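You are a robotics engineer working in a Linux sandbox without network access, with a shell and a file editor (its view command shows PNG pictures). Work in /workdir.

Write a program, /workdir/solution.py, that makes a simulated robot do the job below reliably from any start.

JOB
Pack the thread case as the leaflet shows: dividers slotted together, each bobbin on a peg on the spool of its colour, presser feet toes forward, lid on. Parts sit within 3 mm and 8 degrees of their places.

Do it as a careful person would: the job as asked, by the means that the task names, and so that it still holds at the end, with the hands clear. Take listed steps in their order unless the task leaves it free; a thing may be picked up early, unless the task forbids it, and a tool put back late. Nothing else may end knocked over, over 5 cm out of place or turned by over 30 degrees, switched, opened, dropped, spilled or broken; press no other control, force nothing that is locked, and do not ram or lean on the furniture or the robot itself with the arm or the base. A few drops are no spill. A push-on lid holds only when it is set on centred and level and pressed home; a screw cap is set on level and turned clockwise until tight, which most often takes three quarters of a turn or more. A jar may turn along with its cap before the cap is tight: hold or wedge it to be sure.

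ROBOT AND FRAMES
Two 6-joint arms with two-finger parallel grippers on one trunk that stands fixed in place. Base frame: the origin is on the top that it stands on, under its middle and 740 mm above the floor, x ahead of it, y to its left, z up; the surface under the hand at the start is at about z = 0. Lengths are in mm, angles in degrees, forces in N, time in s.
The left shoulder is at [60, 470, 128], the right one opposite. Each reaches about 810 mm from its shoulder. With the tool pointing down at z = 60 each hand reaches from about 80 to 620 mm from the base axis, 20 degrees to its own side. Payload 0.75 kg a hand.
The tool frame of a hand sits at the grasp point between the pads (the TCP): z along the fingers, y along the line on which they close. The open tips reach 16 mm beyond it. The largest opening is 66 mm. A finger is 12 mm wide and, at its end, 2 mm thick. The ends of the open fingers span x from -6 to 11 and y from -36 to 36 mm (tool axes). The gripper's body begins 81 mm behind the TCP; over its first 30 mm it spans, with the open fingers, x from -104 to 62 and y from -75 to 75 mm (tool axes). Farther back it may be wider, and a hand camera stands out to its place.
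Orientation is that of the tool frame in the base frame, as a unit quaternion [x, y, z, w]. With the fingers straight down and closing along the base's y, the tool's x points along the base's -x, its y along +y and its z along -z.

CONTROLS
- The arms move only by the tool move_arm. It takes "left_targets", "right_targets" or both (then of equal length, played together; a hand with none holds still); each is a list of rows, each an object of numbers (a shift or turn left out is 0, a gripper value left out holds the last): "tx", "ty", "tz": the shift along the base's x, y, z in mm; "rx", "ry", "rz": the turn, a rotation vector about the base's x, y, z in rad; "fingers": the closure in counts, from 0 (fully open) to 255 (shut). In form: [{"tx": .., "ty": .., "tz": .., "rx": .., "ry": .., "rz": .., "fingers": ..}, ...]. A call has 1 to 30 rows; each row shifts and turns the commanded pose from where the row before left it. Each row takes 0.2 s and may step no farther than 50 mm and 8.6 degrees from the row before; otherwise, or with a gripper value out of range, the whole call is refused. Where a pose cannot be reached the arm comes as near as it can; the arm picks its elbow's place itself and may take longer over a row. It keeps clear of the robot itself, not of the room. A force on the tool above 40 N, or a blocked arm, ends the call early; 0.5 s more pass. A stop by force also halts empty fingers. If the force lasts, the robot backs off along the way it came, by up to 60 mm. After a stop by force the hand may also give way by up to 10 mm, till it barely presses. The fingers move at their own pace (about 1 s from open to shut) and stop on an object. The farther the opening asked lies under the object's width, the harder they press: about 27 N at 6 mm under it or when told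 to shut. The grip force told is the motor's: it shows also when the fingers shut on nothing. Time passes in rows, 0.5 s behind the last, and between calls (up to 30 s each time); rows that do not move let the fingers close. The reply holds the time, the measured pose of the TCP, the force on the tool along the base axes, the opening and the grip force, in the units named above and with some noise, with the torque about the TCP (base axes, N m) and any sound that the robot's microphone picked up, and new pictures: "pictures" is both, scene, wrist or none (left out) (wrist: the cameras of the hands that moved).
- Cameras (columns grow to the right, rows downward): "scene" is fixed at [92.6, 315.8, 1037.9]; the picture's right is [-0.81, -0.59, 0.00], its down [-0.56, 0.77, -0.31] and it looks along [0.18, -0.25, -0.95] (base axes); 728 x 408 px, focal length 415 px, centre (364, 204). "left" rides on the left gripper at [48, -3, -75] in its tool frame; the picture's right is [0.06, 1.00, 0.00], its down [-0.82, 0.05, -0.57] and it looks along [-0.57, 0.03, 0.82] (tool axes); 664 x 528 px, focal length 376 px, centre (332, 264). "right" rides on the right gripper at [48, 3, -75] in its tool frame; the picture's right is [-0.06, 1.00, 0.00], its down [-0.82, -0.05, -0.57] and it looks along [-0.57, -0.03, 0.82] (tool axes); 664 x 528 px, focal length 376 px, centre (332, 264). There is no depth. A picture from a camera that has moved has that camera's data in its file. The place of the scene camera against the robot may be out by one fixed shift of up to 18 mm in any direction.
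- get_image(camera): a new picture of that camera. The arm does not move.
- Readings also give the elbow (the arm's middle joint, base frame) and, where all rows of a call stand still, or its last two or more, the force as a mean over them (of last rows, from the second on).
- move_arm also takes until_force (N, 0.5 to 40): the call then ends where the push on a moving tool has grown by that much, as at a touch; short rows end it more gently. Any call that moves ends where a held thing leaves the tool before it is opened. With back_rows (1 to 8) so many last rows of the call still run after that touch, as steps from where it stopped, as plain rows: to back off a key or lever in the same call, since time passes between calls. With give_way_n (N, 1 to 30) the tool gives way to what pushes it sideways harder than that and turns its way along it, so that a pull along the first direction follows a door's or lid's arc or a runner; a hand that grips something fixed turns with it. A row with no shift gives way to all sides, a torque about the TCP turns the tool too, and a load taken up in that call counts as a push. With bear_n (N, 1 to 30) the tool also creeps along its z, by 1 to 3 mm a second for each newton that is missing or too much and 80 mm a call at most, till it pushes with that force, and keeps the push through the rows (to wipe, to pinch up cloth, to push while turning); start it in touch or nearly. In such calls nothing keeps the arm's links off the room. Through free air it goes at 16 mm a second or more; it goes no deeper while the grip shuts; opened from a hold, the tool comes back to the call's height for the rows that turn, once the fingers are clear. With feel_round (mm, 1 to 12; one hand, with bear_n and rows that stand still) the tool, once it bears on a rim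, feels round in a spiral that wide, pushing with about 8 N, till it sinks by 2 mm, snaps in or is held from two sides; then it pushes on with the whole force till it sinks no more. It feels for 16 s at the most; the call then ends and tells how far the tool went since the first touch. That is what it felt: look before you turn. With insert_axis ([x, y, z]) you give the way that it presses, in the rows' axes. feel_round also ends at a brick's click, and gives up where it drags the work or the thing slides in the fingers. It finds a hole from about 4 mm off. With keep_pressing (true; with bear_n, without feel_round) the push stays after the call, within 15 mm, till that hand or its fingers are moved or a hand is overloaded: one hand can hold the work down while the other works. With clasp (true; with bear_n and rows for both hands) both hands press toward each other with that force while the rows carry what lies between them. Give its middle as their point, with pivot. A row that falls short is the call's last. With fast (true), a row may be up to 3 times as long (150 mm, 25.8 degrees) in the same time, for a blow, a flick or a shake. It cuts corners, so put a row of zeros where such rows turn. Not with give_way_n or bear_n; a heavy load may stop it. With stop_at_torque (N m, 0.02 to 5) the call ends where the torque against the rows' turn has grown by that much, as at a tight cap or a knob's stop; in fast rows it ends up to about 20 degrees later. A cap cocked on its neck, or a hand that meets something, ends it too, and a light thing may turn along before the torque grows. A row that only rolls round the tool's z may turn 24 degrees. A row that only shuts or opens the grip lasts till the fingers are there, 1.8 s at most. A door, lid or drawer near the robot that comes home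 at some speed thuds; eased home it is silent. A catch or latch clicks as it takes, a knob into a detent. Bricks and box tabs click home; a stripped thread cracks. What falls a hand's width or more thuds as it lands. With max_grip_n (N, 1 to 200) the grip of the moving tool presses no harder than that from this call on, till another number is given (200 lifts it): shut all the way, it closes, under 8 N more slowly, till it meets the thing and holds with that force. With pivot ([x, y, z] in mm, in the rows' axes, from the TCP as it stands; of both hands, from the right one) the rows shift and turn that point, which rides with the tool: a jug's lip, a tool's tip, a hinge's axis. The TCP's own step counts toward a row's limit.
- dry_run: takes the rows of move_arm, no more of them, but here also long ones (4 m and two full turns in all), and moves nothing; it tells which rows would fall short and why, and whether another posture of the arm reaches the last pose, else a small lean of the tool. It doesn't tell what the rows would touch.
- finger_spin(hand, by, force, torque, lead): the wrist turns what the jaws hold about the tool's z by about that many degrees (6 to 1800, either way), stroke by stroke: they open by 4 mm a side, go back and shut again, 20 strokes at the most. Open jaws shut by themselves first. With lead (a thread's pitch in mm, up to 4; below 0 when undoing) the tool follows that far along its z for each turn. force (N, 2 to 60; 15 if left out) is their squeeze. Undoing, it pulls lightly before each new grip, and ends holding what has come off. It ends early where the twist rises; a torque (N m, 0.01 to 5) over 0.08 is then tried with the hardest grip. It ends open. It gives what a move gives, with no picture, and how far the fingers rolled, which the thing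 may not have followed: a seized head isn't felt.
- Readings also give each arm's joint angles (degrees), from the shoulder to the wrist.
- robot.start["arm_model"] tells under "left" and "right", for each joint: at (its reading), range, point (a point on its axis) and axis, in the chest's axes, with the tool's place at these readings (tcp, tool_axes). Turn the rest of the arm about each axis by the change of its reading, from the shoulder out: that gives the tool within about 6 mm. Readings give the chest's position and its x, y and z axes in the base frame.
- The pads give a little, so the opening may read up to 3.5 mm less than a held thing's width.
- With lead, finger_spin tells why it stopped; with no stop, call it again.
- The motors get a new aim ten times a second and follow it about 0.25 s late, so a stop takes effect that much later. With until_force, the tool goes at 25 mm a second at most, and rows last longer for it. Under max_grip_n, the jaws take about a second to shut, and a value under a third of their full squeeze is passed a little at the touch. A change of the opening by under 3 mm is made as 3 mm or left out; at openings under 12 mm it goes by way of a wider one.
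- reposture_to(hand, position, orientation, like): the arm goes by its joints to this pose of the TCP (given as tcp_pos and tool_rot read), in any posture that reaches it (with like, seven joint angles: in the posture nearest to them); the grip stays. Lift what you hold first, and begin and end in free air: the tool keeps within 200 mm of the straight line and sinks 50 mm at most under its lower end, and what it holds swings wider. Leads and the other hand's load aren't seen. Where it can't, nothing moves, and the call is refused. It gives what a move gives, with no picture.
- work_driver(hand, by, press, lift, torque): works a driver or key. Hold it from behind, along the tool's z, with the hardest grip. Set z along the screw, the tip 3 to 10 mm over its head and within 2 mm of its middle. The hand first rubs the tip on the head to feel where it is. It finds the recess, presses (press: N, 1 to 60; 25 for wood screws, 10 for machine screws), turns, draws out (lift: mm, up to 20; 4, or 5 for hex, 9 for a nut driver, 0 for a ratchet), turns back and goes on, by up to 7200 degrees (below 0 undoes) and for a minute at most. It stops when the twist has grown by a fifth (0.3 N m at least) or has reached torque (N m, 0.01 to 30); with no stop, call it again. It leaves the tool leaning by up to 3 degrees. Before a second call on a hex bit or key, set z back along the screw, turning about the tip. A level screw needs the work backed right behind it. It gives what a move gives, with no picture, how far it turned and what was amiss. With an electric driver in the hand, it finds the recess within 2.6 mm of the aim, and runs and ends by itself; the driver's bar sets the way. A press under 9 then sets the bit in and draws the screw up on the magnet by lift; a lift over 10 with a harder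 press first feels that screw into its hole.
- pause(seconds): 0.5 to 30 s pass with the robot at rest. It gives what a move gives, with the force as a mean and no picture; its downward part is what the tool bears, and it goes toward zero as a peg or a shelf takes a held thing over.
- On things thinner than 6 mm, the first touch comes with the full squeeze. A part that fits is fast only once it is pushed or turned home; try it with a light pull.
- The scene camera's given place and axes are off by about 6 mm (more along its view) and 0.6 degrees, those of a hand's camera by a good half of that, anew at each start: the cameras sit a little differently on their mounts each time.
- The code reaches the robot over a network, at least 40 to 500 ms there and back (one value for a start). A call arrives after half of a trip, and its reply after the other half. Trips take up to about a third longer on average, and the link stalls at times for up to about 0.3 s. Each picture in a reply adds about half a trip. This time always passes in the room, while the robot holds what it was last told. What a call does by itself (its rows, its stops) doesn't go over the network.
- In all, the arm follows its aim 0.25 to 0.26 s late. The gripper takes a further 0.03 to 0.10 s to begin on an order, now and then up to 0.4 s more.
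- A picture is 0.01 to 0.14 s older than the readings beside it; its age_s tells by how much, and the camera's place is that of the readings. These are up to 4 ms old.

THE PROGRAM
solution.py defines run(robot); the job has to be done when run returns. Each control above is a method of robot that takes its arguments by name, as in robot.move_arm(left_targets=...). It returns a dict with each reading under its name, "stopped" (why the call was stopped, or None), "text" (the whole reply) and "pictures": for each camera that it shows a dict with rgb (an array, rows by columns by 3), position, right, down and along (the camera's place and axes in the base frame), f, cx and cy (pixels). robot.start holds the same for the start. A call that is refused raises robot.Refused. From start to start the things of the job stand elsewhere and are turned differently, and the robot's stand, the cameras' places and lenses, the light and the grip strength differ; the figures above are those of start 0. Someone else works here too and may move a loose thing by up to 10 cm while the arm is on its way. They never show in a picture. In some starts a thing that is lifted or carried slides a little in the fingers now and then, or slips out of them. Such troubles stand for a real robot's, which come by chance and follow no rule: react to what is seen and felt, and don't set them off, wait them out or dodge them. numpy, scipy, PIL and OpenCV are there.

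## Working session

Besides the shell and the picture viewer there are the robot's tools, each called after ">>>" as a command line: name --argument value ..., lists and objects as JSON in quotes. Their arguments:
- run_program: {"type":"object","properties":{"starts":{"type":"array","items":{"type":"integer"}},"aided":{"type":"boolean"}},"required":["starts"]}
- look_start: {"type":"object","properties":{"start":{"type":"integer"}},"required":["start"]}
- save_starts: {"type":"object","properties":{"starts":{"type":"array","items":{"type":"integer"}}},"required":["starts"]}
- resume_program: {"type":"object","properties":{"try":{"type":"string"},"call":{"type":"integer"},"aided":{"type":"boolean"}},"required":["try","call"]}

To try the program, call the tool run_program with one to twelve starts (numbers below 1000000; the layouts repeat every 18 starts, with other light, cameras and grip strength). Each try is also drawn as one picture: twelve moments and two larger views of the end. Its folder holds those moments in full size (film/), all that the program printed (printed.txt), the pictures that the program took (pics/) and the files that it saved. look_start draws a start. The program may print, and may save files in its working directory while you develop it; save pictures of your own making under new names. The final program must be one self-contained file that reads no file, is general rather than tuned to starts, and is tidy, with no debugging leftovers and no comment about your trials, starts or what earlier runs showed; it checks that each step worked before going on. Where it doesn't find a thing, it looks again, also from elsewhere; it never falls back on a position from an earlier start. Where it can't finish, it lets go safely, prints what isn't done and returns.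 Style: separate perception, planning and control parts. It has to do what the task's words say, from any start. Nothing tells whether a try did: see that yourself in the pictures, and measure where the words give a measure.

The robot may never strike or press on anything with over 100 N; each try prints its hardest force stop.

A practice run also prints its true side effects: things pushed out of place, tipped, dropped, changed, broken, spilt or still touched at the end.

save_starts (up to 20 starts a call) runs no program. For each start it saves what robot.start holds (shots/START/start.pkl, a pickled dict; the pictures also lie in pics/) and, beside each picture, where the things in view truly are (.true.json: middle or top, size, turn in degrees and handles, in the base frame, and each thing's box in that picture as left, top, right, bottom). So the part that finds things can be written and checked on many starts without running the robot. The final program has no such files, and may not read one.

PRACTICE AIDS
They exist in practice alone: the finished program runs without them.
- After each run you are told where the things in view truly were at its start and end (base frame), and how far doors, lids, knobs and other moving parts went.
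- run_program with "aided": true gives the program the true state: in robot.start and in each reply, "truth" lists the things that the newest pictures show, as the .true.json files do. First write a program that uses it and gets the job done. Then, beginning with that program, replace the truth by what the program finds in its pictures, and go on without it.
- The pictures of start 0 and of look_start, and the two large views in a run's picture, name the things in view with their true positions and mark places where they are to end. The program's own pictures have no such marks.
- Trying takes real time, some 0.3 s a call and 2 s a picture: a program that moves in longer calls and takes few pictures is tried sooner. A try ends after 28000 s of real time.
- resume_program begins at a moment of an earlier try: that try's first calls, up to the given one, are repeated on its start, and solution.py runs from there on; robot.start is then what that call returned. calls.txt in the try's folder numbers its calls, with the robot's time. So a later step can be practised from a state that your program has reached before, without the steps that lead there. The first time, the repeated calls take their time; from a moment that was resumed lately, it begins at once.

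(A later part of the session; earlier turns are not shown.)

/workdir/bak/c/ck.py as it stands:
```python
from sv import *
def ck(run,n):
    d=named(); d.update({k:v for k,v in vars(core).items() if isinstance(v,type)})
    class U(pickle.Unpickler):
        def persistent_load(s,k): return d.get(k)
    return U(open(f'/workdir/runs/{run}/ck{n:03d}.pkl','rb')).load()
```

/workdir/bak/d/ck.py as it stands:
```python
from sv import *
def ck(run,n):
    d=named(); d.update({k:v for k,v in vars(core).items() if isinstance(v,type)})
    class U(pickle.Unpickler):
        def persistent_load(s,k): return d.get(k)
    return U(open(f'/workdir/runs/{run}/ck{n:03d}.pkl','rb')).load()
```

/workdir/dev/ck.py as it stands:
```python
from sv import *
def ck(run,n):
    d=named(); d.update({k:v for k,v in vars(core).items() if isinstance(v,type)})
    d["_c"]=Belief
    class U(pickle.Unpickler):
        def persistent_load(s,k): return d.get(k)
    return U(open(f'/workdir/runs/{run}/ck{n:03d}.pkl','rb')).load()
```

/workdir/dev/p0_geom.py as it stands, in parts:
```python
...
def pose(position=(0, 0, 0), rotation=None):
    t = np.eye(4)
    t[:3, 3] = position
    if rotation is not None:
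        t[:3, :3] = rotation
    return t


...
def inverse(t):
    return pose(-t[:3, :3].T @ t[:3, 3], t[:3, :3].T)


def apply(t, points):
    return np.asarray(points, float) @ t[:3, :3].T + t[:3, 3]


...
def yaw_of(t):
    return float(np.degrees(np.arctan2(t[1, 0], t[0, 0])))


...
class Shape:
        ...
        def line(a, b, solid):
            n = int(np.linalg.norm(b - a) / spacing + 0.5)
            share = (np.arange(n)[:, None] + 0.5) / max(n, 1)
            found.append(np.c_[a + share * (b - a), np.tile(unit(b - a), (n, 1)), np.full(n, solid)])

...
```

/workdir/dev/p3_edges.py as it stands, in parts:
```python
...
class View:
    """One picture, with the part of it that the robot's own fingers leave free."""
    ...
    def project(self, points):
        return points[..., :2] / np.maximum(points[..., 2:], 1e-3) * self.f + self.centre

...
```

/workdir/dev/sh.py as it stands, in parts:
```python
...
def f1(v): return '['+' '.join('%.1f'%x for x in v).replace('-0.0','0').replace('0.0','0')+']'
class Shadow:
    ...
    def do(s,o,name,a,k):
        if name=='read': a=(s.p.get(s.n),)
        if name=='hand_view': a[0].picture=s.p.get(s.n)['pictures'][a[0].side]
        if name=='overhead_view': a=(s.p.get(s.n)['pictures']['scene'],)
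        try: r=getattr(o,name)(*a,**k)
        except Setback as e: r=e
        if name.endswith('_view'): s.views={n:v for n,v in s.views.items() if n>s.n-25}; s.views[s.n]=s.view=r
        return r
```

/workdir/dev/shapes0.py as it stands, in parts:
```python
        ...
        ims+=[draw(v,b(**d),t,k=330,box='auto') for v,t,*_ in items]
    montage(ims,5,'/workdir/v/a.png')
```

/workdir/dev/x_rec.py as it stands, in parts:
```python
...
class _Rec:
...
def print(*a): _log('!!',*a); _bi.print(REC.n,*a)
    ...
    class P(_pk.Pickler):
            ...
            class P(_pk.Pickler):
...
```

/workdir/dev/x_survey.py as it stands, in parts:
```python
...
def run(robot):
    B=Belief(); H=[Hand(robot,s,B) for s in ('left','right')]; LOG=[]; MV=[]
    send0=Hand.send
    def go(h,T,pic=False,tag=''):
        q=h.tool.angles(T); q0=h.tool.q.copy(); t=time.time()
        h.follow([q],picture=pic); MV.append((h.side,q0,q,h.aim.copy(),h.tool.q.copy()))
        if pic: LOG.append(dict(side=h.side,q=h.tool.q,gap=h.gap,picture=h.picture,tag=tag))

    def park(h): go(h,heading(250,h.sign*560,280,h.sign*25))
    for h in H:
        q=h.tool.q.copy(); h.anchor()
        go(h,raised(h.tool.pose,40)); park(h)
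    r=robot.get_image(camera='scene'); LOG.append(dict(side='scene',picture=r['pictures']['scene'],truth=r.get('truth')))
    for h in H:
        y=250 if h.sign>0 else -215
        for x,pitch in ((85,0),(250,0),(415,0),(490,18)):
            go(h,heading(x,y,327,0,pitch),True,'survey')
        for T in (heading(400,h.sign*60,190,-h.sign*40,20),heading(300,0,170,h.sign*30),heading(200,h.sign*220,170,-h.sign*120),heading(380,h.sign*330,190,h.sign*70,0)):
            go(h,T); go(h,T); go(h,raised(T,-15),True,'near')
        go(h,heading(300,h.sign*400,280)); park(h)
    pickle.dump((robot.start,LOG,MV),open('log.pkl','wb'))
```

View /workdir/runs/024_start116/film.png

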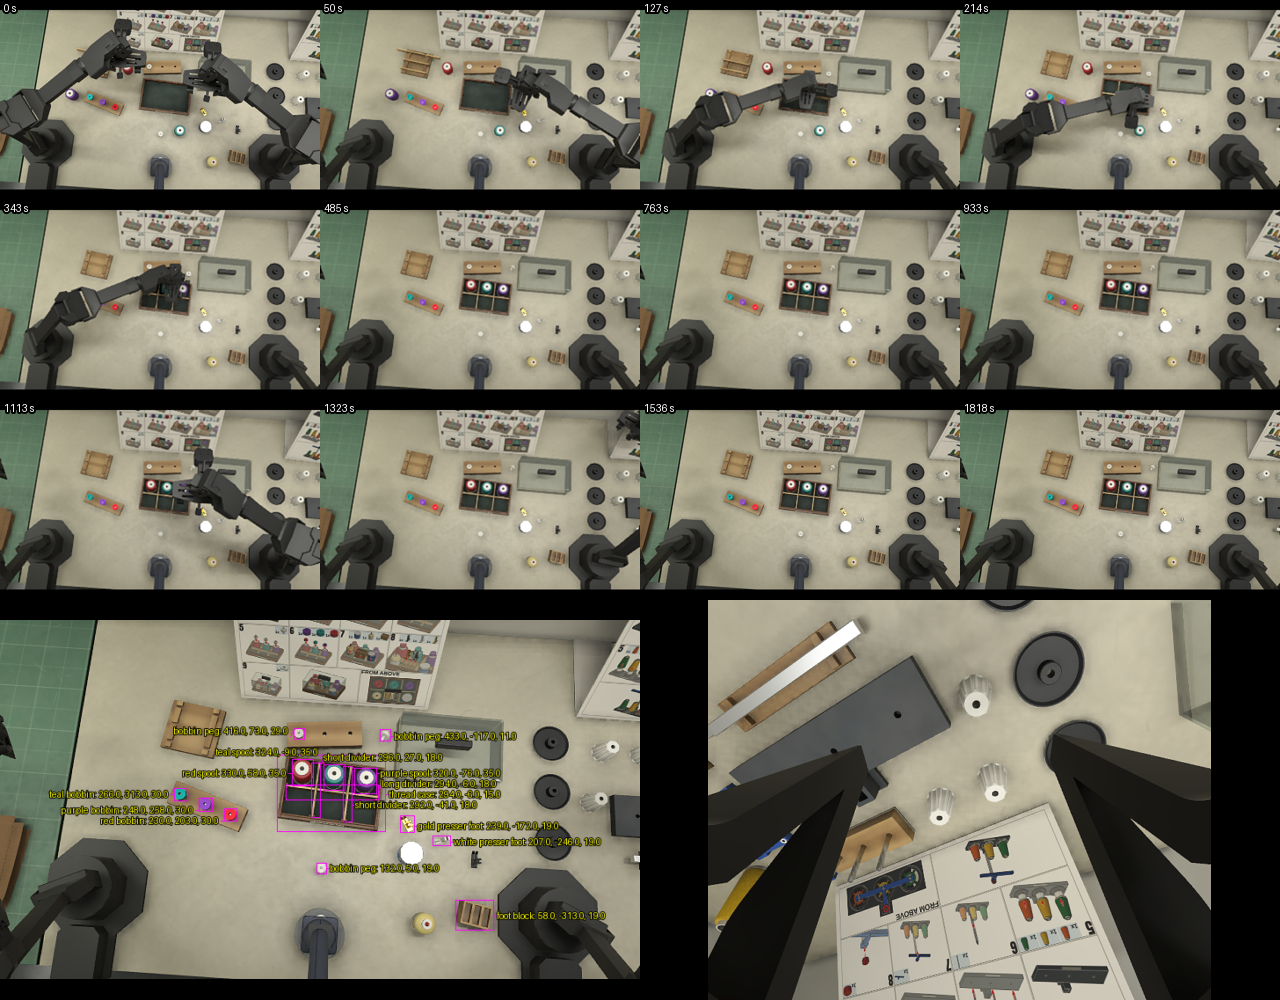

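```bash
cd /workdir/dev && cat p5_search.py; ls ../shots | head -30; ls ../shots/0 ../shots/0/pics
```

```text
# ============================================================================
# Perception: finding a shape by its colours
# ============================================================================

PLAIN = tone_of(TABLE)
AREA = (-40, 740), (-620, 640)
BALANCE_GRID = 12
SPOKES = np.array([(0, 0, 0), (0.7, 0, 0), (-0.7, 0, 0), (0, 0.7, 0), (0, -0.7, 0)])


def likeness(seen, expected):
    """Near 1 where a log colour can be the expected surface in some light, near 0 where it cannot."""
    off, tint = seen - expected, expected - expected.mean(-1, keepdims=True)
    light, rich = off.mean(-1), np.linalg.norm(tint, axis=-1)
    along = (off * tint).sum(-1) / (rich + 1e-6)
    across = np.maximum((off ** 2).sum(-1) - 3 * light ** 2 - along ** 2, 0)
    dim = np.maximum(PLAIN.mean() - expected.mean(-1), 0)
    misfit = ((light / (0.25 + 0.15 * dim + 0.15 * rich)) ** 2 + (along / (0.04 + 0.05 * dim + 0.3 * rich)) ** 2
              + across / (0.03 + 0.05 * dim + 0.12 * rich) ** 2)
    return 1 / (1 + misfit / 4) ** 2


def balance(view, bodies, up, pixels):
    """Takes out exposure, colour cast and uneven light, going by the most common difference from the model."""
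    _, normal, colour = cast_all(bodies, view.rays(pixels))
    off = tone_of(view.read(view.rgb, pixels)) - shaded(colour, normal, up)
    trust, cast = (colour.mean(1) / 150) ** 2, np.zeros(3)
    for width in (0.4, 0.3, 0.2, 0.15, 0.12, 0.1):
        weight = trust * np.exp(-((off - cast) ** 2).sum(1) / (2 * width ** 2))
        cast = weight @ off / (weight.sum() + 1)
    off -= cast
    weight = ~normal.any(1) * np.exp(-(off.mean(1) / 0.25) ** 2 - (off.std(1) / 0.04) ** 2)
    field = np.zeros((*view.free[::BALANCE_GRID, ::BALANCE_GRID].shape, 4), np.float32)
    field[tuple((pixels[:, ::-1] / BALANCE_GRID).astype(int).T)] = weight[:, None] * np.c_[off, np.ones(len(off))]
    field = cv2.GaussianBlur(field, (0, 0), 3.5)
    field = cv2.resize(field[..., :3] / (field[..., 3:] + 0.05), view.free.shape[::-1])
    view.rgb = view.rgb * np.exp(-1.09 * (cast + field)).astype(np.float32)


class Stencil:
    """How a group of bodies (shape, pose in the group) should look: points on and around it, with their colours."""

    def __init__(self, view, group, t, up, others=(), count=350):
        bodies = [(shape, t @ local) for shape, local in group]
        corners = view.project(np.vstack([apply(at, shape.hull) for shape, at in bodies]))
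        low, high = np.clip(corners.min(0), -200, 900), np.clip(corners.max(0), -200, 900)
        step = max(np.sqrt(np.prod(high - low) / count), 0.9)
        grid = np.stack(np.meshgrid(*(np.arange(a - 3 * step, b + 3 * step, step) for a, b in zip(low, high))), -1)
        rays = view.rays(grid.reshape(-1, 2))
        depth, normal, colour = cast_all(bodies, rays)
        away, nearest = ndimage.distance_transform_edt(np.isinf(depth).reshape(grid.shape[:2]), return_indices=True)
        away, nearest = away.ravel(), np.ravel_multi_index(np.maximum(nearest, 0), grid.shape[:2]).ravel()
        behind, facing, backdrop = cast_all(others, rays)
        keep = ((away == 0) | ((away * step > 1.3) & (away < 3))) & (behind > depth[nearest] - 1)
        self.view, self.inside = view, away[keep] == 0
        self.points = apply(inverse(t), rays[keep] * depth[nearest[keep], None])
        self.tones = shaded(colour, normal, up)[nearest[keep]]
        self.backdrop = shaded(backdrop, facing, up)[keep]
        _, which, counts = np.unique(colour[nearest[keep]].sum(1), return_inverse=True, return_counts=True)
        self.contrast = 1 - likeness(self.tones, self.backdrop)
        self.weight = (0.1 + self.contrast) / np.sqrt(counts[which] + 10)
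        self.size = step * np.sqrt((away == 0).sum())
        self.open = self.inside.sum() / max((away == 0).sum(), 1)
        self.near = np.linalg.norm(t[:3, 3]) < 300
        self.pale = 1 - self.contrast[self.inside].sum() / max(self.inside.sum(), 1)
        index, n = np.where(keep, np.cumsum(keep) - 1, -1).reshape(grid.shape[:2]), 1 + (step < 1.5)
        pairs = np.c_[[index[n:].ravel(), index[:-n].ravel()], [index[:, n:].ravel(), index[:, :-n].ravel()]]
        self.pairs = pairs[:, pairs.min(0) >= 0]
        self.breaks = np.linalg.norm(np.subtract(*normal[keep][self.pairs]), axis=1) > 0.7

    def figure(self, tones, shown):
        """How much more the light changes between neighbouring points across an edge than between others."""
        light, both = tones.mean(2), shown[:, self.pairs[0]] & shown[:, self.pairs[1]]
        change = (light[:, self.pairs[0]] - light[:, self.pairs[1]]) ** 2
        change /= change + 0.07 ** 2
        across, along = ((change * which).sum(1) / (which.sum(1) + 3) for which in (both & self.breaks, both & ~self.breaks))
        return across - along

    def shadow(self, tones, shown):
        """How much the gripper's shadow dims the surroundings."""
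        dimming = (tones - self.backdrop).mean(2)
        trust = likeness(tones - np.clip(dimming, -0.5, 0)[..., None], self.backdrop) * np.exp(2 * (self.backdrop - PLAIN).mean(1))
        trust *= shown & ~self.inside
        return np.clip((trust * dimming).sum(1) / (trust.sum(1) + 3), -0.6, 0)

    def scores(self, poses):
        """For each pose in the camera: the match (1 at best, 0 or less for none), and how much the view counts."""
        if self.inside.sum() < 4:
            return np.zeros((2, len(poses)))
        seen = self.points @ poses[:, :3, :3].transpose(0, 2, 1) + poses[:, None, :3, 3]
        tones, shown = self.view.tones(seen), self.view.shows(seen)
        if self.near:
            tones = tones - self.shadow(tones, shown)[:, None, None]
        alike, plain = likeness(tones, self.tones), likeness(tones, self.backdrop)
        inner, outer = shown * self.weight * self.inside, shown * self.weight * ~self.inside
        match = (inner * (alike - np.maximum(plain, 0.15))).sum(1) / (inner @ np.minimum(self.contrast, 0.85) + 1e-3)
        spill = (outer * np.maximum(alike - plain, 0)).sum(1) / (outer @ self.contrast + 1e-3)
        share = self.open * (shown & self.inside).sum(1) / self.inside.sum()
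        match -= 1.2 * spill
        if self.pale > 0.35:
            match = 0.5 * match + self.figure(tones, shown)
        return np.array([match, share ** 2 * min(self.size, 40)])


def favour(view, shape, old, new, up, others):
    """Compares two poses of a body where their outlines differ: from -1 if the colours speak for the old, to 1 for the new.

    Gives None if they look the same.
    """
    corners = view.project(np.vstack([apply(t, shape.hull) for t in (old, new)]))
    low, high = np.maximum(corners.min(0), 0), np.minimum(corners.max(0), view.free.shape[::-1])
    step = max(np.sqrt(abs(np.prod(high - low)) / 20000), 1.2)
    grid = np.stack(np.meshgrid(*(np.arange(a, max(a, b) + step, step) for a, b in zip(low, high))), -1)
    rays = view.rays(grid.reshape(-1, 2))
    casts = [cast_all([(shape, t)], rays) for t in (old, new)]
    masks = [np.isfinite(depth).reshape(grid.shape[:2]) for depth, _, _ in casts]
    votes = []
    for (depth, normal, colour), own, other, sign in zip(casts, masks, masks[::-1], (-1, 1)):
        only = (own & ~ndimage.binary_dilation(other)).ravel() & view.shows(100 * rays)
        if only.any():
            behind, facing, backdrop = cast_all(others, rays[only])
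            tones = view.tones(rays[only])
            vote = likeness(tones, shaded(colour, normal, up)[only]) - np.maximum(likeness(tones, shaded(backdrop, facing, up)), 0.25)
            votes += list(sign * vote[behind > depth[only] - 1])
    return np.mean(votes) if len(votes) >= 12 else None


def uncovered(view, bodies):
    """The free part of a view in which none of the bodies (shape, pose in the camera) shows."""
    covered = np.zeros_like(view.free)
    for shape, t in bodies:
        for solid in shape.solids:
            seen = apply(t, solid)
            if (seen[:, 2] > 20).sum() > 2:
                cv2.fillConvexPoly(covered, cv2.convexHull(view.project(seen[seen[:, 2] > 20]).astype(np.int32)), 1)
    return view.free * (1 - cv2.dilate(covered, np.ones((9, 9), np.uint8)))


def spots(views, mark, count, allowed, solid, clear):
    """Where on the table (x, y) the colours of a shape gather or something breaks the plain, the strongest places first.

    Solid bodies hide what is behind them; clear ones only add their edges.
    """
    radius = np.linalg.norm(np.ptp(mark.hull[:, :2], axis=0)) / 2
    cell, height = max(3.0, radius / 10), 0.75 * mark.middle[2] + 0.25 * mark.height
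    grid = np.stack(np.meshgrid(np.arange(*AREA[0], cell), np.arange(*AREA[1], cell), height), -1)[:, :, 0]
    colours = tone_of(0.9 * np.unique(mark.colours, axis=0))
    total, looks = np.zeros(grid.shape[:2]), np.full(grid.shape[:2], 0.3)
    for view, table in views:
        seen = apply(table, grid)
        pixels = view.project(seen)
        open_, bare = (view.read(uncovered(view, [(shape, table @ t) for shape, t in bodies]), pixels) for bodies in (solid, clear))
        shown = (open_ > 0) & (seen[..., 2] > 20)
        tones, busy = view.tones(seen)[shown], (bare * view.read(view.busy, pixels))[shown]
        best = np.max([likeness(tones, tone) for tone in colours], 0)
        total[shown] += np.maximum(best - likeness(tones, PLAIN), 0) + best * busy
        looks += shown
    strength = total / looks * allowed(grid)
    strength = ndimage.gaussian_filter(strength, radius / cell / 2.5)
    around = [np.roll(strength, np.round(1.5 * radius / cell * np.array([np.cos(a), np.sin(a)])).astype(int), (0, 1))
              for a in np.arange(8) * np.pi / 4]
    peaks = (strength == ndimage.maximum_filter(strength, int(radius / cell) | 1)) & (strength > 0.01)
    strength = strength - np.sort(around, 0)[-3:].mean(0)
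    return grid[peaks][np.argsort(-strength[peaks])[:count], :2]


class Match:
    """How well a group of bodies fits the colours at a pose on the table, how much that counts, and in which views."""

    def __init__(self, score, weight, t, views):
        self.score, self.weight, self.pose, self.views = score, weight, t, views


def slide(view, table, group, start, reach, yaws, others):
    """The best match of a group in a view, shifted from a pose on the table and turned near one of the yaws."""
    radius = max(np.linalg.norm(apply(local, shape.hull)[:, :2], axis=1).max() for shape, local in group)
    others = [(shape, table @ t) for shape, t in others]

    def refine(t, rounds, count, among):
        stencil = Stencil(view, group, table @ t, table[:3, 2], among, count)
        for span, ticks, turn in rounds:
            poses = t @ planar_steps(span, ticks, turn)
            match, weight = stencil.scores(table @ poses)
            best = np.argmax((match + 0.2) * (weight / (weight.max() + 1e-6)) ** 0.25)
            t = poses[best]
        return Match(match[best], weight[best], t, [(view, table)])

    if not reach:
        return refine(start, [(1.5, 5, 0)], 900, others)
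    fine = np.clip(radius / 6, 2.5, 14)
    turn = 0 if len(group) == 1 and group[0][0].round and tilt_of(group[0][1]) < 1 else 7
    coarse = [(reach, int(reach / fine) * 2 + 3, 0), (fine / 2, 3, turn)]
    found = sorted((refine(start @ standing(0, 0, 0, yaw), coarse, 80 + 2 * radius, ()) for yaw in yaws), key=lambda m: -m.score)
    found = [refine(match.pose, [(fine / share, 3, turn * 2 / share) for share in (2, 3, 5)], 400, ()) for match in found[:3]]
    return max((refine(match.pose, [(fine / 8, 3, turn / 4)], 400, others) for match in found), key=lambda m: m.score)


@functools.lru_cache(200)
def planar_steps(span, ticks, turn):
    shifts = np.linspace(-span, span, ticks)
    return np.array([standing(x, y, 0, yaw) for yaw in np.unique([-turn, 0, turn]) for x in shifts for y in shifts])


def sight(views, group, start, reach, yaws, others):
    """Slides a group in the views that show the place best. Gives their common match, with the pose in the best one."""
    shape, local = group[0]
    middle = apply(start @ local, shape.middle)

    def worth(view, table):
        seen = apply(table, middle + (shape.radius + 5) * SPOKES)
        blocked = cast_all([(other, table @ t) for other, t in others], seen / seen[:, 2:])[0] < seen[:, 2] - 25
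        return (view.shows(seen) & ~blocked).mean() ** 3 * view.f / np.linalg.norm(seen[0])

    worths = [worth(*view) for view in views]
    views = [views[i] for i in np.argsort(worths)[::-1][:4] if worths[i] > 0.02]
    if not views:
        return Match(-1, 0, start, [])
    found = [slide(*views[0], group, start, reach, yaws, others)]
    if found[0].score > 0 or found[0].weight < 3:
        found += [slide(*view, group, found[0].pose, min(reach, 3), [0], others) for view in views[1:]]
    weight = sum(match.weight for match in found)
    return Match(sum(match.score * match.weight for match in found) / (weight + 3), weight, found[0].pose, views)


def outline_match(match, shape, rest, others):
    """How well a shape's edges fit the best views of a colour match."""
    scores = []
    for view, table in match.views[:2]:
        among = [(other, table @ t) for other, t in others]
        spread = carry_step(inverse(rest)) * (2.5, 2.5, 0.5, 0.5, 0.5, 4)
        fit = fit_edges(view, lambda t: visible_edges(view, shape, t, among, table[:3, 2]), table @ match.pose @ rest, spread @ spread.T)
        scores.append(fit.match * fit.count / (fit.count + 8) if fit else 0)
    return np.mean(scores)


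def print_match(view, poses):
    """For each pose of the leaflet in the camera, how well the light and dark of its print agree with the view."""
    face, eye = apply(SLANT, lattice(((-200, 200), (0, 0), (10, 270)), 11)), np.array([0, -500.0, 400])
    ink = tone_of(LEAFLET.shape.cast(eye, face - eye)[2]).mean(1)
    seen = face @ poses[:, :3, :3].transpose(0, 2, 1) + poses[:, None, :3, 3]
    shown = view.shows(seen)
    count = shown.sum(1, keepdims=True) + 1e-6
    a, b = (shown * (light - (shown * light).sum(1, keepdims=True) / count) for light in (ink, view.tones(seen).mean(2)))
    return count[:, 0] * (a * b).sum(1) / np.sqrt((a * a).sum(1) * (b * b).sum(1) + 1)
0
1
10
11
12
13
14
15
16
17
2
3
4
5
6
7
8
9
../shots/0:
pics
start.pkl

../shots/0/pics:
000_left.json
000_left.png
000_left.true.json
000_right.json
000_right.png
000_right.true.json
000_scene.json
000_scene.png
000_scene.true.json
```

```bash
cd /workdir/dev && cat > t.py <<'E'
from sh import *
import glob
ims=[];runs=sorted(glob.glob('/workdir/runs/02[234]_start*'))
for r in runs:
    run=r.split('/')[-1]
    try: S=Shadow(run)
    except Exception as e: print(run,'ERR',repr(e)[:80]); continue
    J=S.J; n=next(i for i,l in enumerate(S.p.L) if l[0]=='get_image'); P=S.p.get(n)['pictures']['scene']
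    v=View(P,S.W.overhead); L=J.leaflet.pose
    g=np.stack(np.meshgrid(np.arange(-1000,1000,2.),np.arange(300,-700,-2.),0),-1)[:,:,0]
    px=v.project(apply(inverse(v.camera.pose)@L,g)).astype('f4')
    ims.append(cv2.remap(P['rgb'],px[...,0],px[...,1],cv2.INTER_LINEAR))
    loc=np.array([apply(inverse(L),t.pose[:3,3]) for t in [*J.contents,J.lid,*J.holders] if not t.lost])
    print(run,int(run.split('start')[1])%18,'leaflet',f1(L[:2,3]),'%.1f'%yaw_of(L),'parts x',f1([loc[:,0].min(),loc[:,0].max()]),'y',f1([loc[:,1].min(),loc[:,1].max()]),'cam',f1(v.camera.pose[:3,3]))
a=np.array(ims).astype('f4'); w=(a.sum(-1,keepdims=True)>0); m=(a.sum(0)/np.maximum(w.sum(0),1)).astype('u1')
for x in range(-900,1000,100): cv2.line(m,((x+1000)//2,0),((x+1000)//2,8),(255,255,0)); cv2.putText(m,str(x),((x+1000)//2-12,20),0,.35,(255,255,0))
for y in range(200,-700,-100): cv2.putText(m,'-'+str(y) if 0 else str(y),(0,(300-y)//2+3),0,.35,(255,255,0))
cv2.imwrite('/workdir/v/a.png',cv2.resize(m,None,fx=1.9,fy=1.9,interpolation=cv2.INTER_CUBIC)[...,::-1])
E
mkdir -p ../v; python t.py
```

```text
022_start73 1 leaflet [567.0 -42.3] -90.0 parts x [-404.4 309.1] y [-412.3 -44.3] cam [-36.1 -35.4 1095.6]
022_start74 2 leaflet [495.1 3.4] -92.3 parts x [-397.6 416.3] y [-418.5 -56.9] cam [-120.8 -29.0 1017.7]
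022_start75 3 leaflet [517.2 42.4] -85.5 parts x [-410.3 303.8] y [-485.6 24.7] cam [-40.5 320.3 1443.5]
022_start76 4 leaflet [546.4 -55.2] -88.1 parts x [-434.9 324.5] y [-474.0 -59.2] cam [3.4 33.5 1121.4]
022_start80 8 leaflet [504.9 8.1] -90.0 parts x [-384.7 324.2] y [-470.4 -41.3] cam [-67.8 -174.4 1364.3]
022_start83 11 leaflet [507.3 -64.4] -94.5 parts x [-438.2 405.3] y [-466.9 -1.8] cam [-129.6 -14.6 1081.7]
022_start84 12 leaflet [582.2 -52.6] -93.1 parts x [-361.6 384.7] y [-494.9 -93.3] cam [-99.6 193.6 1464.4]
022_start86 14 leaflet [544.3 50.3] -91.9 parts x [-448.5 443.2] y [-480.7 -34.7] cam [-37.0 129.5 1052.5]
022_start88 16 leaflet [487.1 9.9] -94.7 parts x [-476.9 361.2] y [-433.4 17.6] cam [-41.8 120.5 1052.6]
023_start100 10 leaflet [555.0 -50.9] -89.0 parts x [-440.5 345.4] y [-383.0 146.3] cam [63.4 800.2 395.0]
023_start103 13 leaflet [550.4 63.0] -89.0 parts x [-320.1 366.0] y [-451.3 35.9] cam [-45.9 171.5 1416.9]
023_start105 15 leaflet [539.9 -52.5] -88.5 parts x [-355.9 328.5] y [-399.0 -42.9] cam [-21.0 141.7 1067.5]
023_start93 3 leaflet [550.5 46.6] -88.5 parts x [-406.3 320.6] y [-509.0 -23.5] cam [53.3 361.7 1081.0]
023_start95 5 leaflet [557.9 120] -89.0 parts x [-308.9 359.2] y [-454.5 -57.5] cam [-139.8 229.9 1069.3]
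023_start96 6 leaflet [550.4 -48.0] -89.0 parts x [-362.9 338.7] y [-497.8 93.4] cam [-66.2 -21.7 1082.0]
023_start97 7 leaflet [547.5 22.5] -90.5 parts x [-476.0 318.7] y [-474.8 85.5] cam [86.4 60 1091.0]
023_start98 8 leaflet [517.7 5.0] -84.0 parts x [-414.0 616.8] y [-493.3 46.3] cam [72.8 -180.5 998.6]
023_start99 9 leaflet [548.9 46.5] -88.5 parts x [-328.5 335.0] y [-430 -38.6] cam [35.5 -43.9 1102.0]
024_start107 17 leaflet [501.0 0] -89.0 parts x [-460.6 355.3] y [-433.5 70.2] cam [50.4 174.9 1071.4]
024_start108 0 leaflet [551.7 50.8] -89.0 parts x [-347.9 367.1] y [-427.9 -53.0] cam [17.4 -157.5 1018.6]
024_start109 1 leaflet [554.9 -47.9] -88.5 parts x [-412.2 296.3] y [-396.2 -24.8] cam [101.5 -42.8 1122.0]
024_start110 2 leaflet [492.0 -3.0] -89.0 parts x [-419.9 400.8] y [-423.7 -53.9] cam [-313.4 609.6 513.5]
024_start112 4 leaflet [540 -51.0] -89.0 parts x [-425.4 327.8] y [-466.4 -48.2] cam [-26.7 19.9 1103.0]
024_start116 8 leaflet [492.0 -6.0] -89.5 parts x [-398.3 308.5] y [-461.4 -26.0] cam [62.2 6.7 1045.9]
024_start119 11 leaflet [490.5 -72.0] -89.0 parts x [-450.3 366.4] y [-476.4 -20.6] cam [-223.6 -153.8 1437.1]
024_start120 12 leaflet [546.0 -67.5] -90.5 parts x [-391.5 354.2] y [-463.5 -51.5] cam [22.1 -252.9 1117.5]
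024_start122 14 leaflet [547.3 48.0] -88.5 parts x [-463.6 416.2] y [-478.8 -24.5] cam [-46.6 76.3 1043.8]
```

View /workdir/v/a.png

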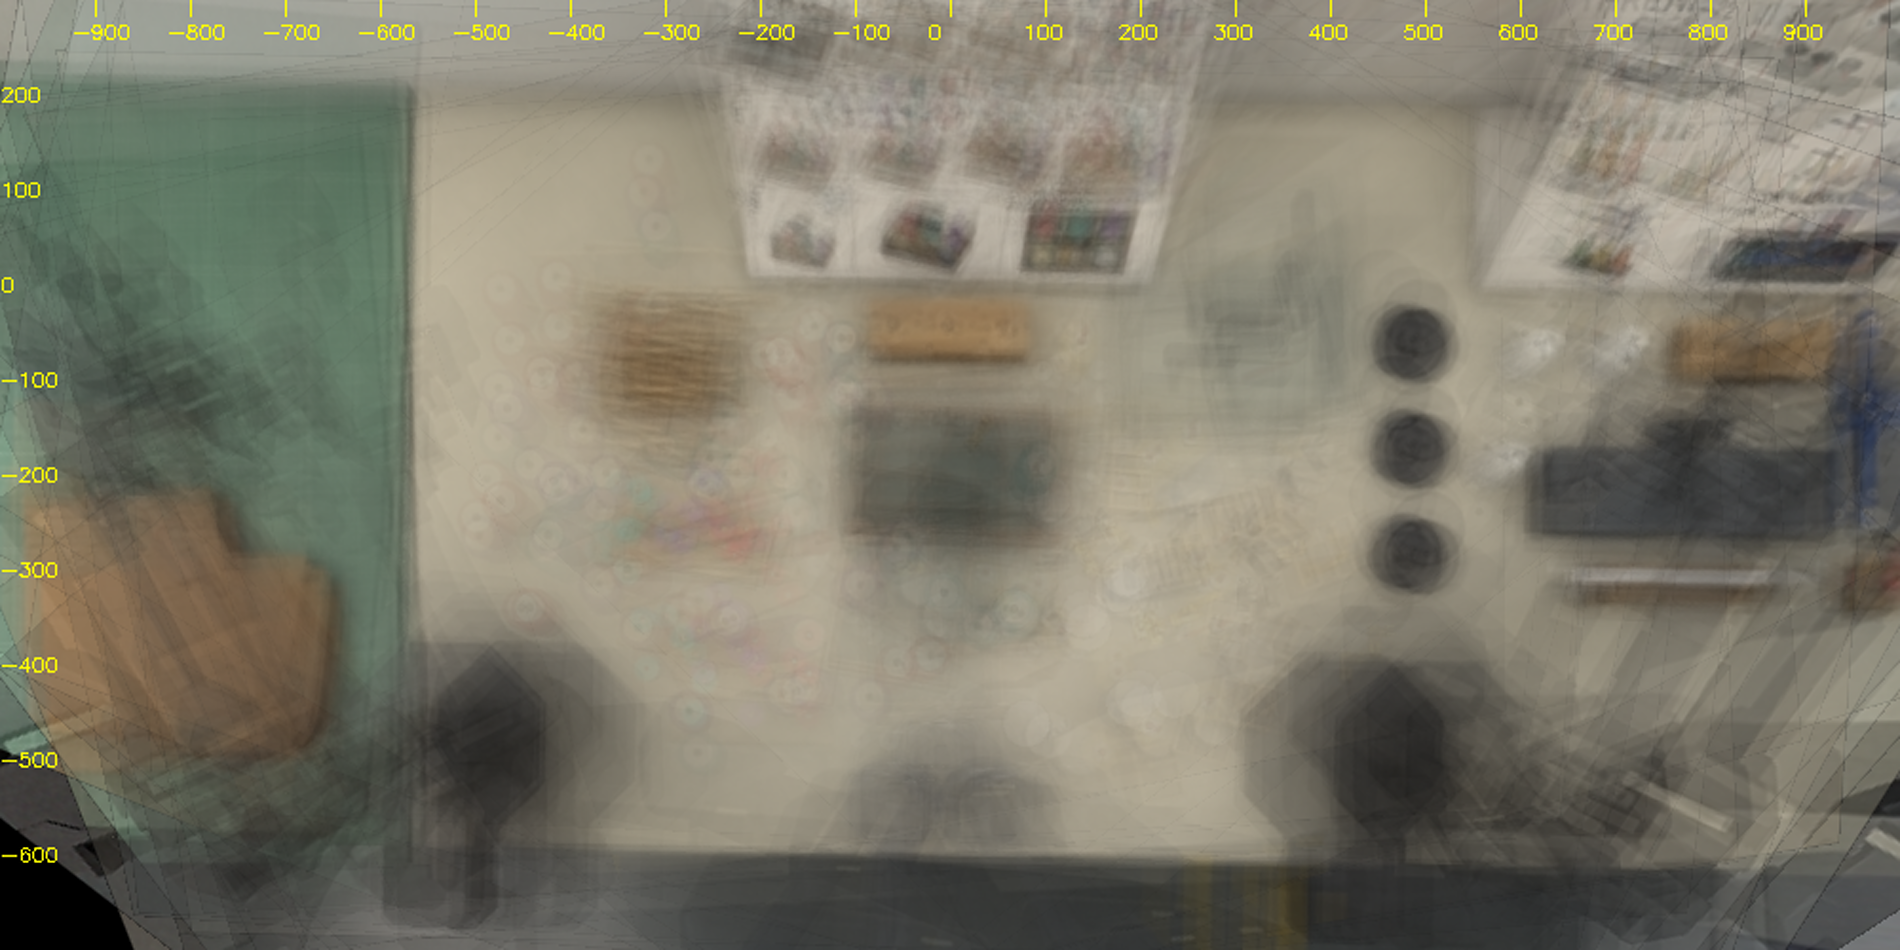

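```bash
cd /workdir/dev && python show.py 024_start108 1 66 72 73 91 122 134; cat ev.py; ./lg 024_start108 135 230 'settle|BRING' | grep -v "m short" | head -70
```

```text
# ev.py RUN [n ...] : true errors in the case frame (aided runs) at call n (default: last)
import pickle,glob,sys,numpy as np
def load(run):
    L=[]
    for name in sorted(glob.glob(f'/workdir/runs/{run}/rec*.pkl')):
        f=open(name,'rb')
        try:
            while 1: L.append(pickle.load(f)[2].get('truth') or [])
        except EOFError: pass
    return L
G={'long divider':[(0,0,18)],'short divider':[(-33.5,0,18),(33.5,0,18)],'foot block':[(0,-28.5,25)],'oil bottle':[(-67,-31,45)],'pin tin':[(67,-31,28.5)],
 'bobbin peg':[(x,31,67) for x in (-67,0,67)]}
for c,x in zip(('red','teal','purple'),(-67,0,67)): G[c+' spool']=[(x,31,35)]; G[c+' bobbin']=[(x,31,79)]
for c,x in zip(('gold','white','black'),(-19,0,19)): G[c+' presser foot']=[(x,-28.5,53)]
def errs(T):
    c=[t for t in T if t['name']=='thread case']
    if not c: return []
    c=c[0]; a=np.radians(c['yaw']); R=np.array([[np.cos(a),np.sin(a),0],[-np.sin(a),np.cos(a),0],[0,0,1]]); out=[]
    for t in T:
        if t['name'] in G:
            p=R@(np.array(t['centre'])-(*c['centre'][:2],0)); e=min((p-g for g in G[t['name']]),key=np.linalg.norm)
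            out.append((t['name'],e,t.get('tilt',0),(t.get('yaw',0)-c['yaw'])%360))
    return out
if __name__=='__main__':
    L=load(sys.argv[1])
    for n in sys.argv[2:] or [max(i for i,t in enumerate(L) if len(t)>10)]:
        print(n,'; '.join('%s %.1f %.1f %.0f%s%s'%(nm.replace(' presser foot','F').replace('divider','D').replace(' spool','S').replace(' bobbin','B'),*e,' t%d'%t if t else '',' y%d'%y if 'foot' in nm else '') for nm,e,t,y in errs(L[int(n)]) if np.linalg.norm(e)<30).replace('-0.','-.').replace(' 0.',' .'))
139 wiggle miss [2.5 0 .2] F [5.1 -6.8 -1.3]
140 g miss [2.4 .5 3.2] F [1.8 -.9 6.0]
141 wiggle miss [.9 .3 1.7] F [3.3 -6.8 2.5]
142 g miss [1.0 .4 8.6] F [-1.0 2.2 15.2]
143 g miss [-1.1 1.2 -3.2] F [.3 1.0 -6.2]
143 !! the short divider does not go home
145 g miss [-.7 .4 -3.3] F [-.3 .7 -6.6]
148 g miss [1.0 -2.0 8.6] F [-1.0 4.5 17.4]
149 g miss [.7 -1.8 2.4] F [-.6 8.6 3.4]
151 g miss [-.6 .1 -2.1] F [.1 .6 -6.1]
151 LEVEL [2.4 -.3 -1.0 -.1 -1.1 -.6]
152 m case .42 .65 w1 [1.2 -1.5 -1.2 -.2 .1 .1]
152 true-est [-1.7 -1.2 -4.4]
153 m case .33 .61 w1 [.1 .3 .2 0 -.1 0]
153 true-est [-.4 -1.5 -3.7]
158 wiggle miss [.8 .3 7.1] F [-5.0 7.1 8.9]
160 wiggle miss [.6 2.0 .1] F [-.8 2.0 2.8]
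161 g miss [.1 1.9 2.7] F [-1.4 3.7 8.1]
162 g miss [.1 1.8 9.5] F [-.3 2.0 15.3]
163 g miss [-.3 1.4 -2.0] F [-.2 .3 -5.1]
163 !! the short divider does not go home
165 g miss [-1.7 .9 -1.3] F [-.1 .3 -5.5]
166 m case .55 .70 w1 [-2.3 -1.2 1.1 0 .1 .1]
166 true-est [1.3 -.7 -2.0]
167 m case .42 .71 w1 [-.2 .3 .2 0 0 0]
167 true-est [1.3 -.3 -1.7]
169 wiggle miss [.7 -.8 .3] F [4.5 -8.3 -.8]
170 g miss [1.0 -.3 2.0] F [2.0 -1.2 4.3]
171 g miss [1.6 -.9 7.6] F [.4 -.8 11.4]
172 g miss [-.5 .5 -1.6] F [-.1 .6 -6.2]
172 !! the short divider does not go home
174 g miss [-.5 .6 -1.1] F [.2 .2 -5.7]
177 g miss [1.8 -2.6 9.0] F [.4 5.8 16.5]
178 g miss [1.5 -2.4 2.2] F [.8 1.9 4.3]
180 g miss [-.2 .3 -.6] F [.1 .8 -5.9]
180 LEVEL [-.1 0 -.5 -.1 -.7 -.1]
181 m case .49 .63 w2 [1.9 0 -1.0 -.1 -.1 -.2]
181 true-est [-.8 -.8 -3.7]
182 m case .33 .59 w1 [.2 .2 .7 0 0 0]
182 true-est [-.1 -.9 -2.1]
187 wiggle miss [.7 1.4 -.1] F [-8.8 11.9 -.3]
188 g miss [1.0 .6 2.1] F [.1 -.6 5.8]
189 g miss [1.0 .7 8.6] F [2.7 -2.2 16.7]
190 g miss [.6 -1.5 -1.4] F [-.9 .5 -5.6]
190 !! the short divider does not go home
192 g miss [0 -1.0 -2.1] F [-.4 -.3 -5.6]
193 m case .55 .71 w2 [1.3 1.9 1.6 .2 -.2 .1]
193 true-est [-.9 .4 -2.6]
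194 m case .44 .69 w1 [.6 .6 .3 .1 -.1 0]
194 true-est [-.5 .4 -3.7]
197 wiggle miss [1.8 -.1 -.7] F [5.9 -8.1 -.4]
198 g miss [2.1 0 2.0] F [.6 1.0 4.6]
199 g miss [2.2 -.3 8.5] F [.3 1.6 11.5]
200 g miss [-.4 .2 -1.6] F [-.5 .7 -5.9]
200 !! the short divider does not go home
202 g miss [-.2 .2 1.5] F [.9 -.9 -5.0]
205 g miss [.4 -1.3 9.2] F [-.9 6.7 16.7]
206 g miss [.3 -1.6 2.1] F [-1.1 10.3 2.9]
208 g miss [-1.0 .7 -1.8] F [-.3 1.1 -5.5]
208 LEVEL [1.2 -.1 -1.5 -.2 1.0 -.2]
209 m case .42 .67 w2 [1.0 -.8 -.7 -.1 -.1 -.3]
209 true-est [-.7 -1.7 -3.2]
210 m case .36 .61 w1 [0 0 .3 0 0 -.1]
210 true-est [-1.0 -1.7 -3.9]
212 wiggle miss [.3 -2.2 7.5] F [-2.6 5.0 6.8]
215 wiggle miss [.4 1.0 1.4] F [2.6 -3.3 3.6]
216 g miss [1.1 .7 3.0] F [1.6 -1.1 7.5]
217 g miss [.5 .7 8.1] F [2.5 -1.2 13.0]
218 g miss [-1.1 .3 -2.1] F [-.5 -.3 -6.1]
218 !! the short divider does not go home
```

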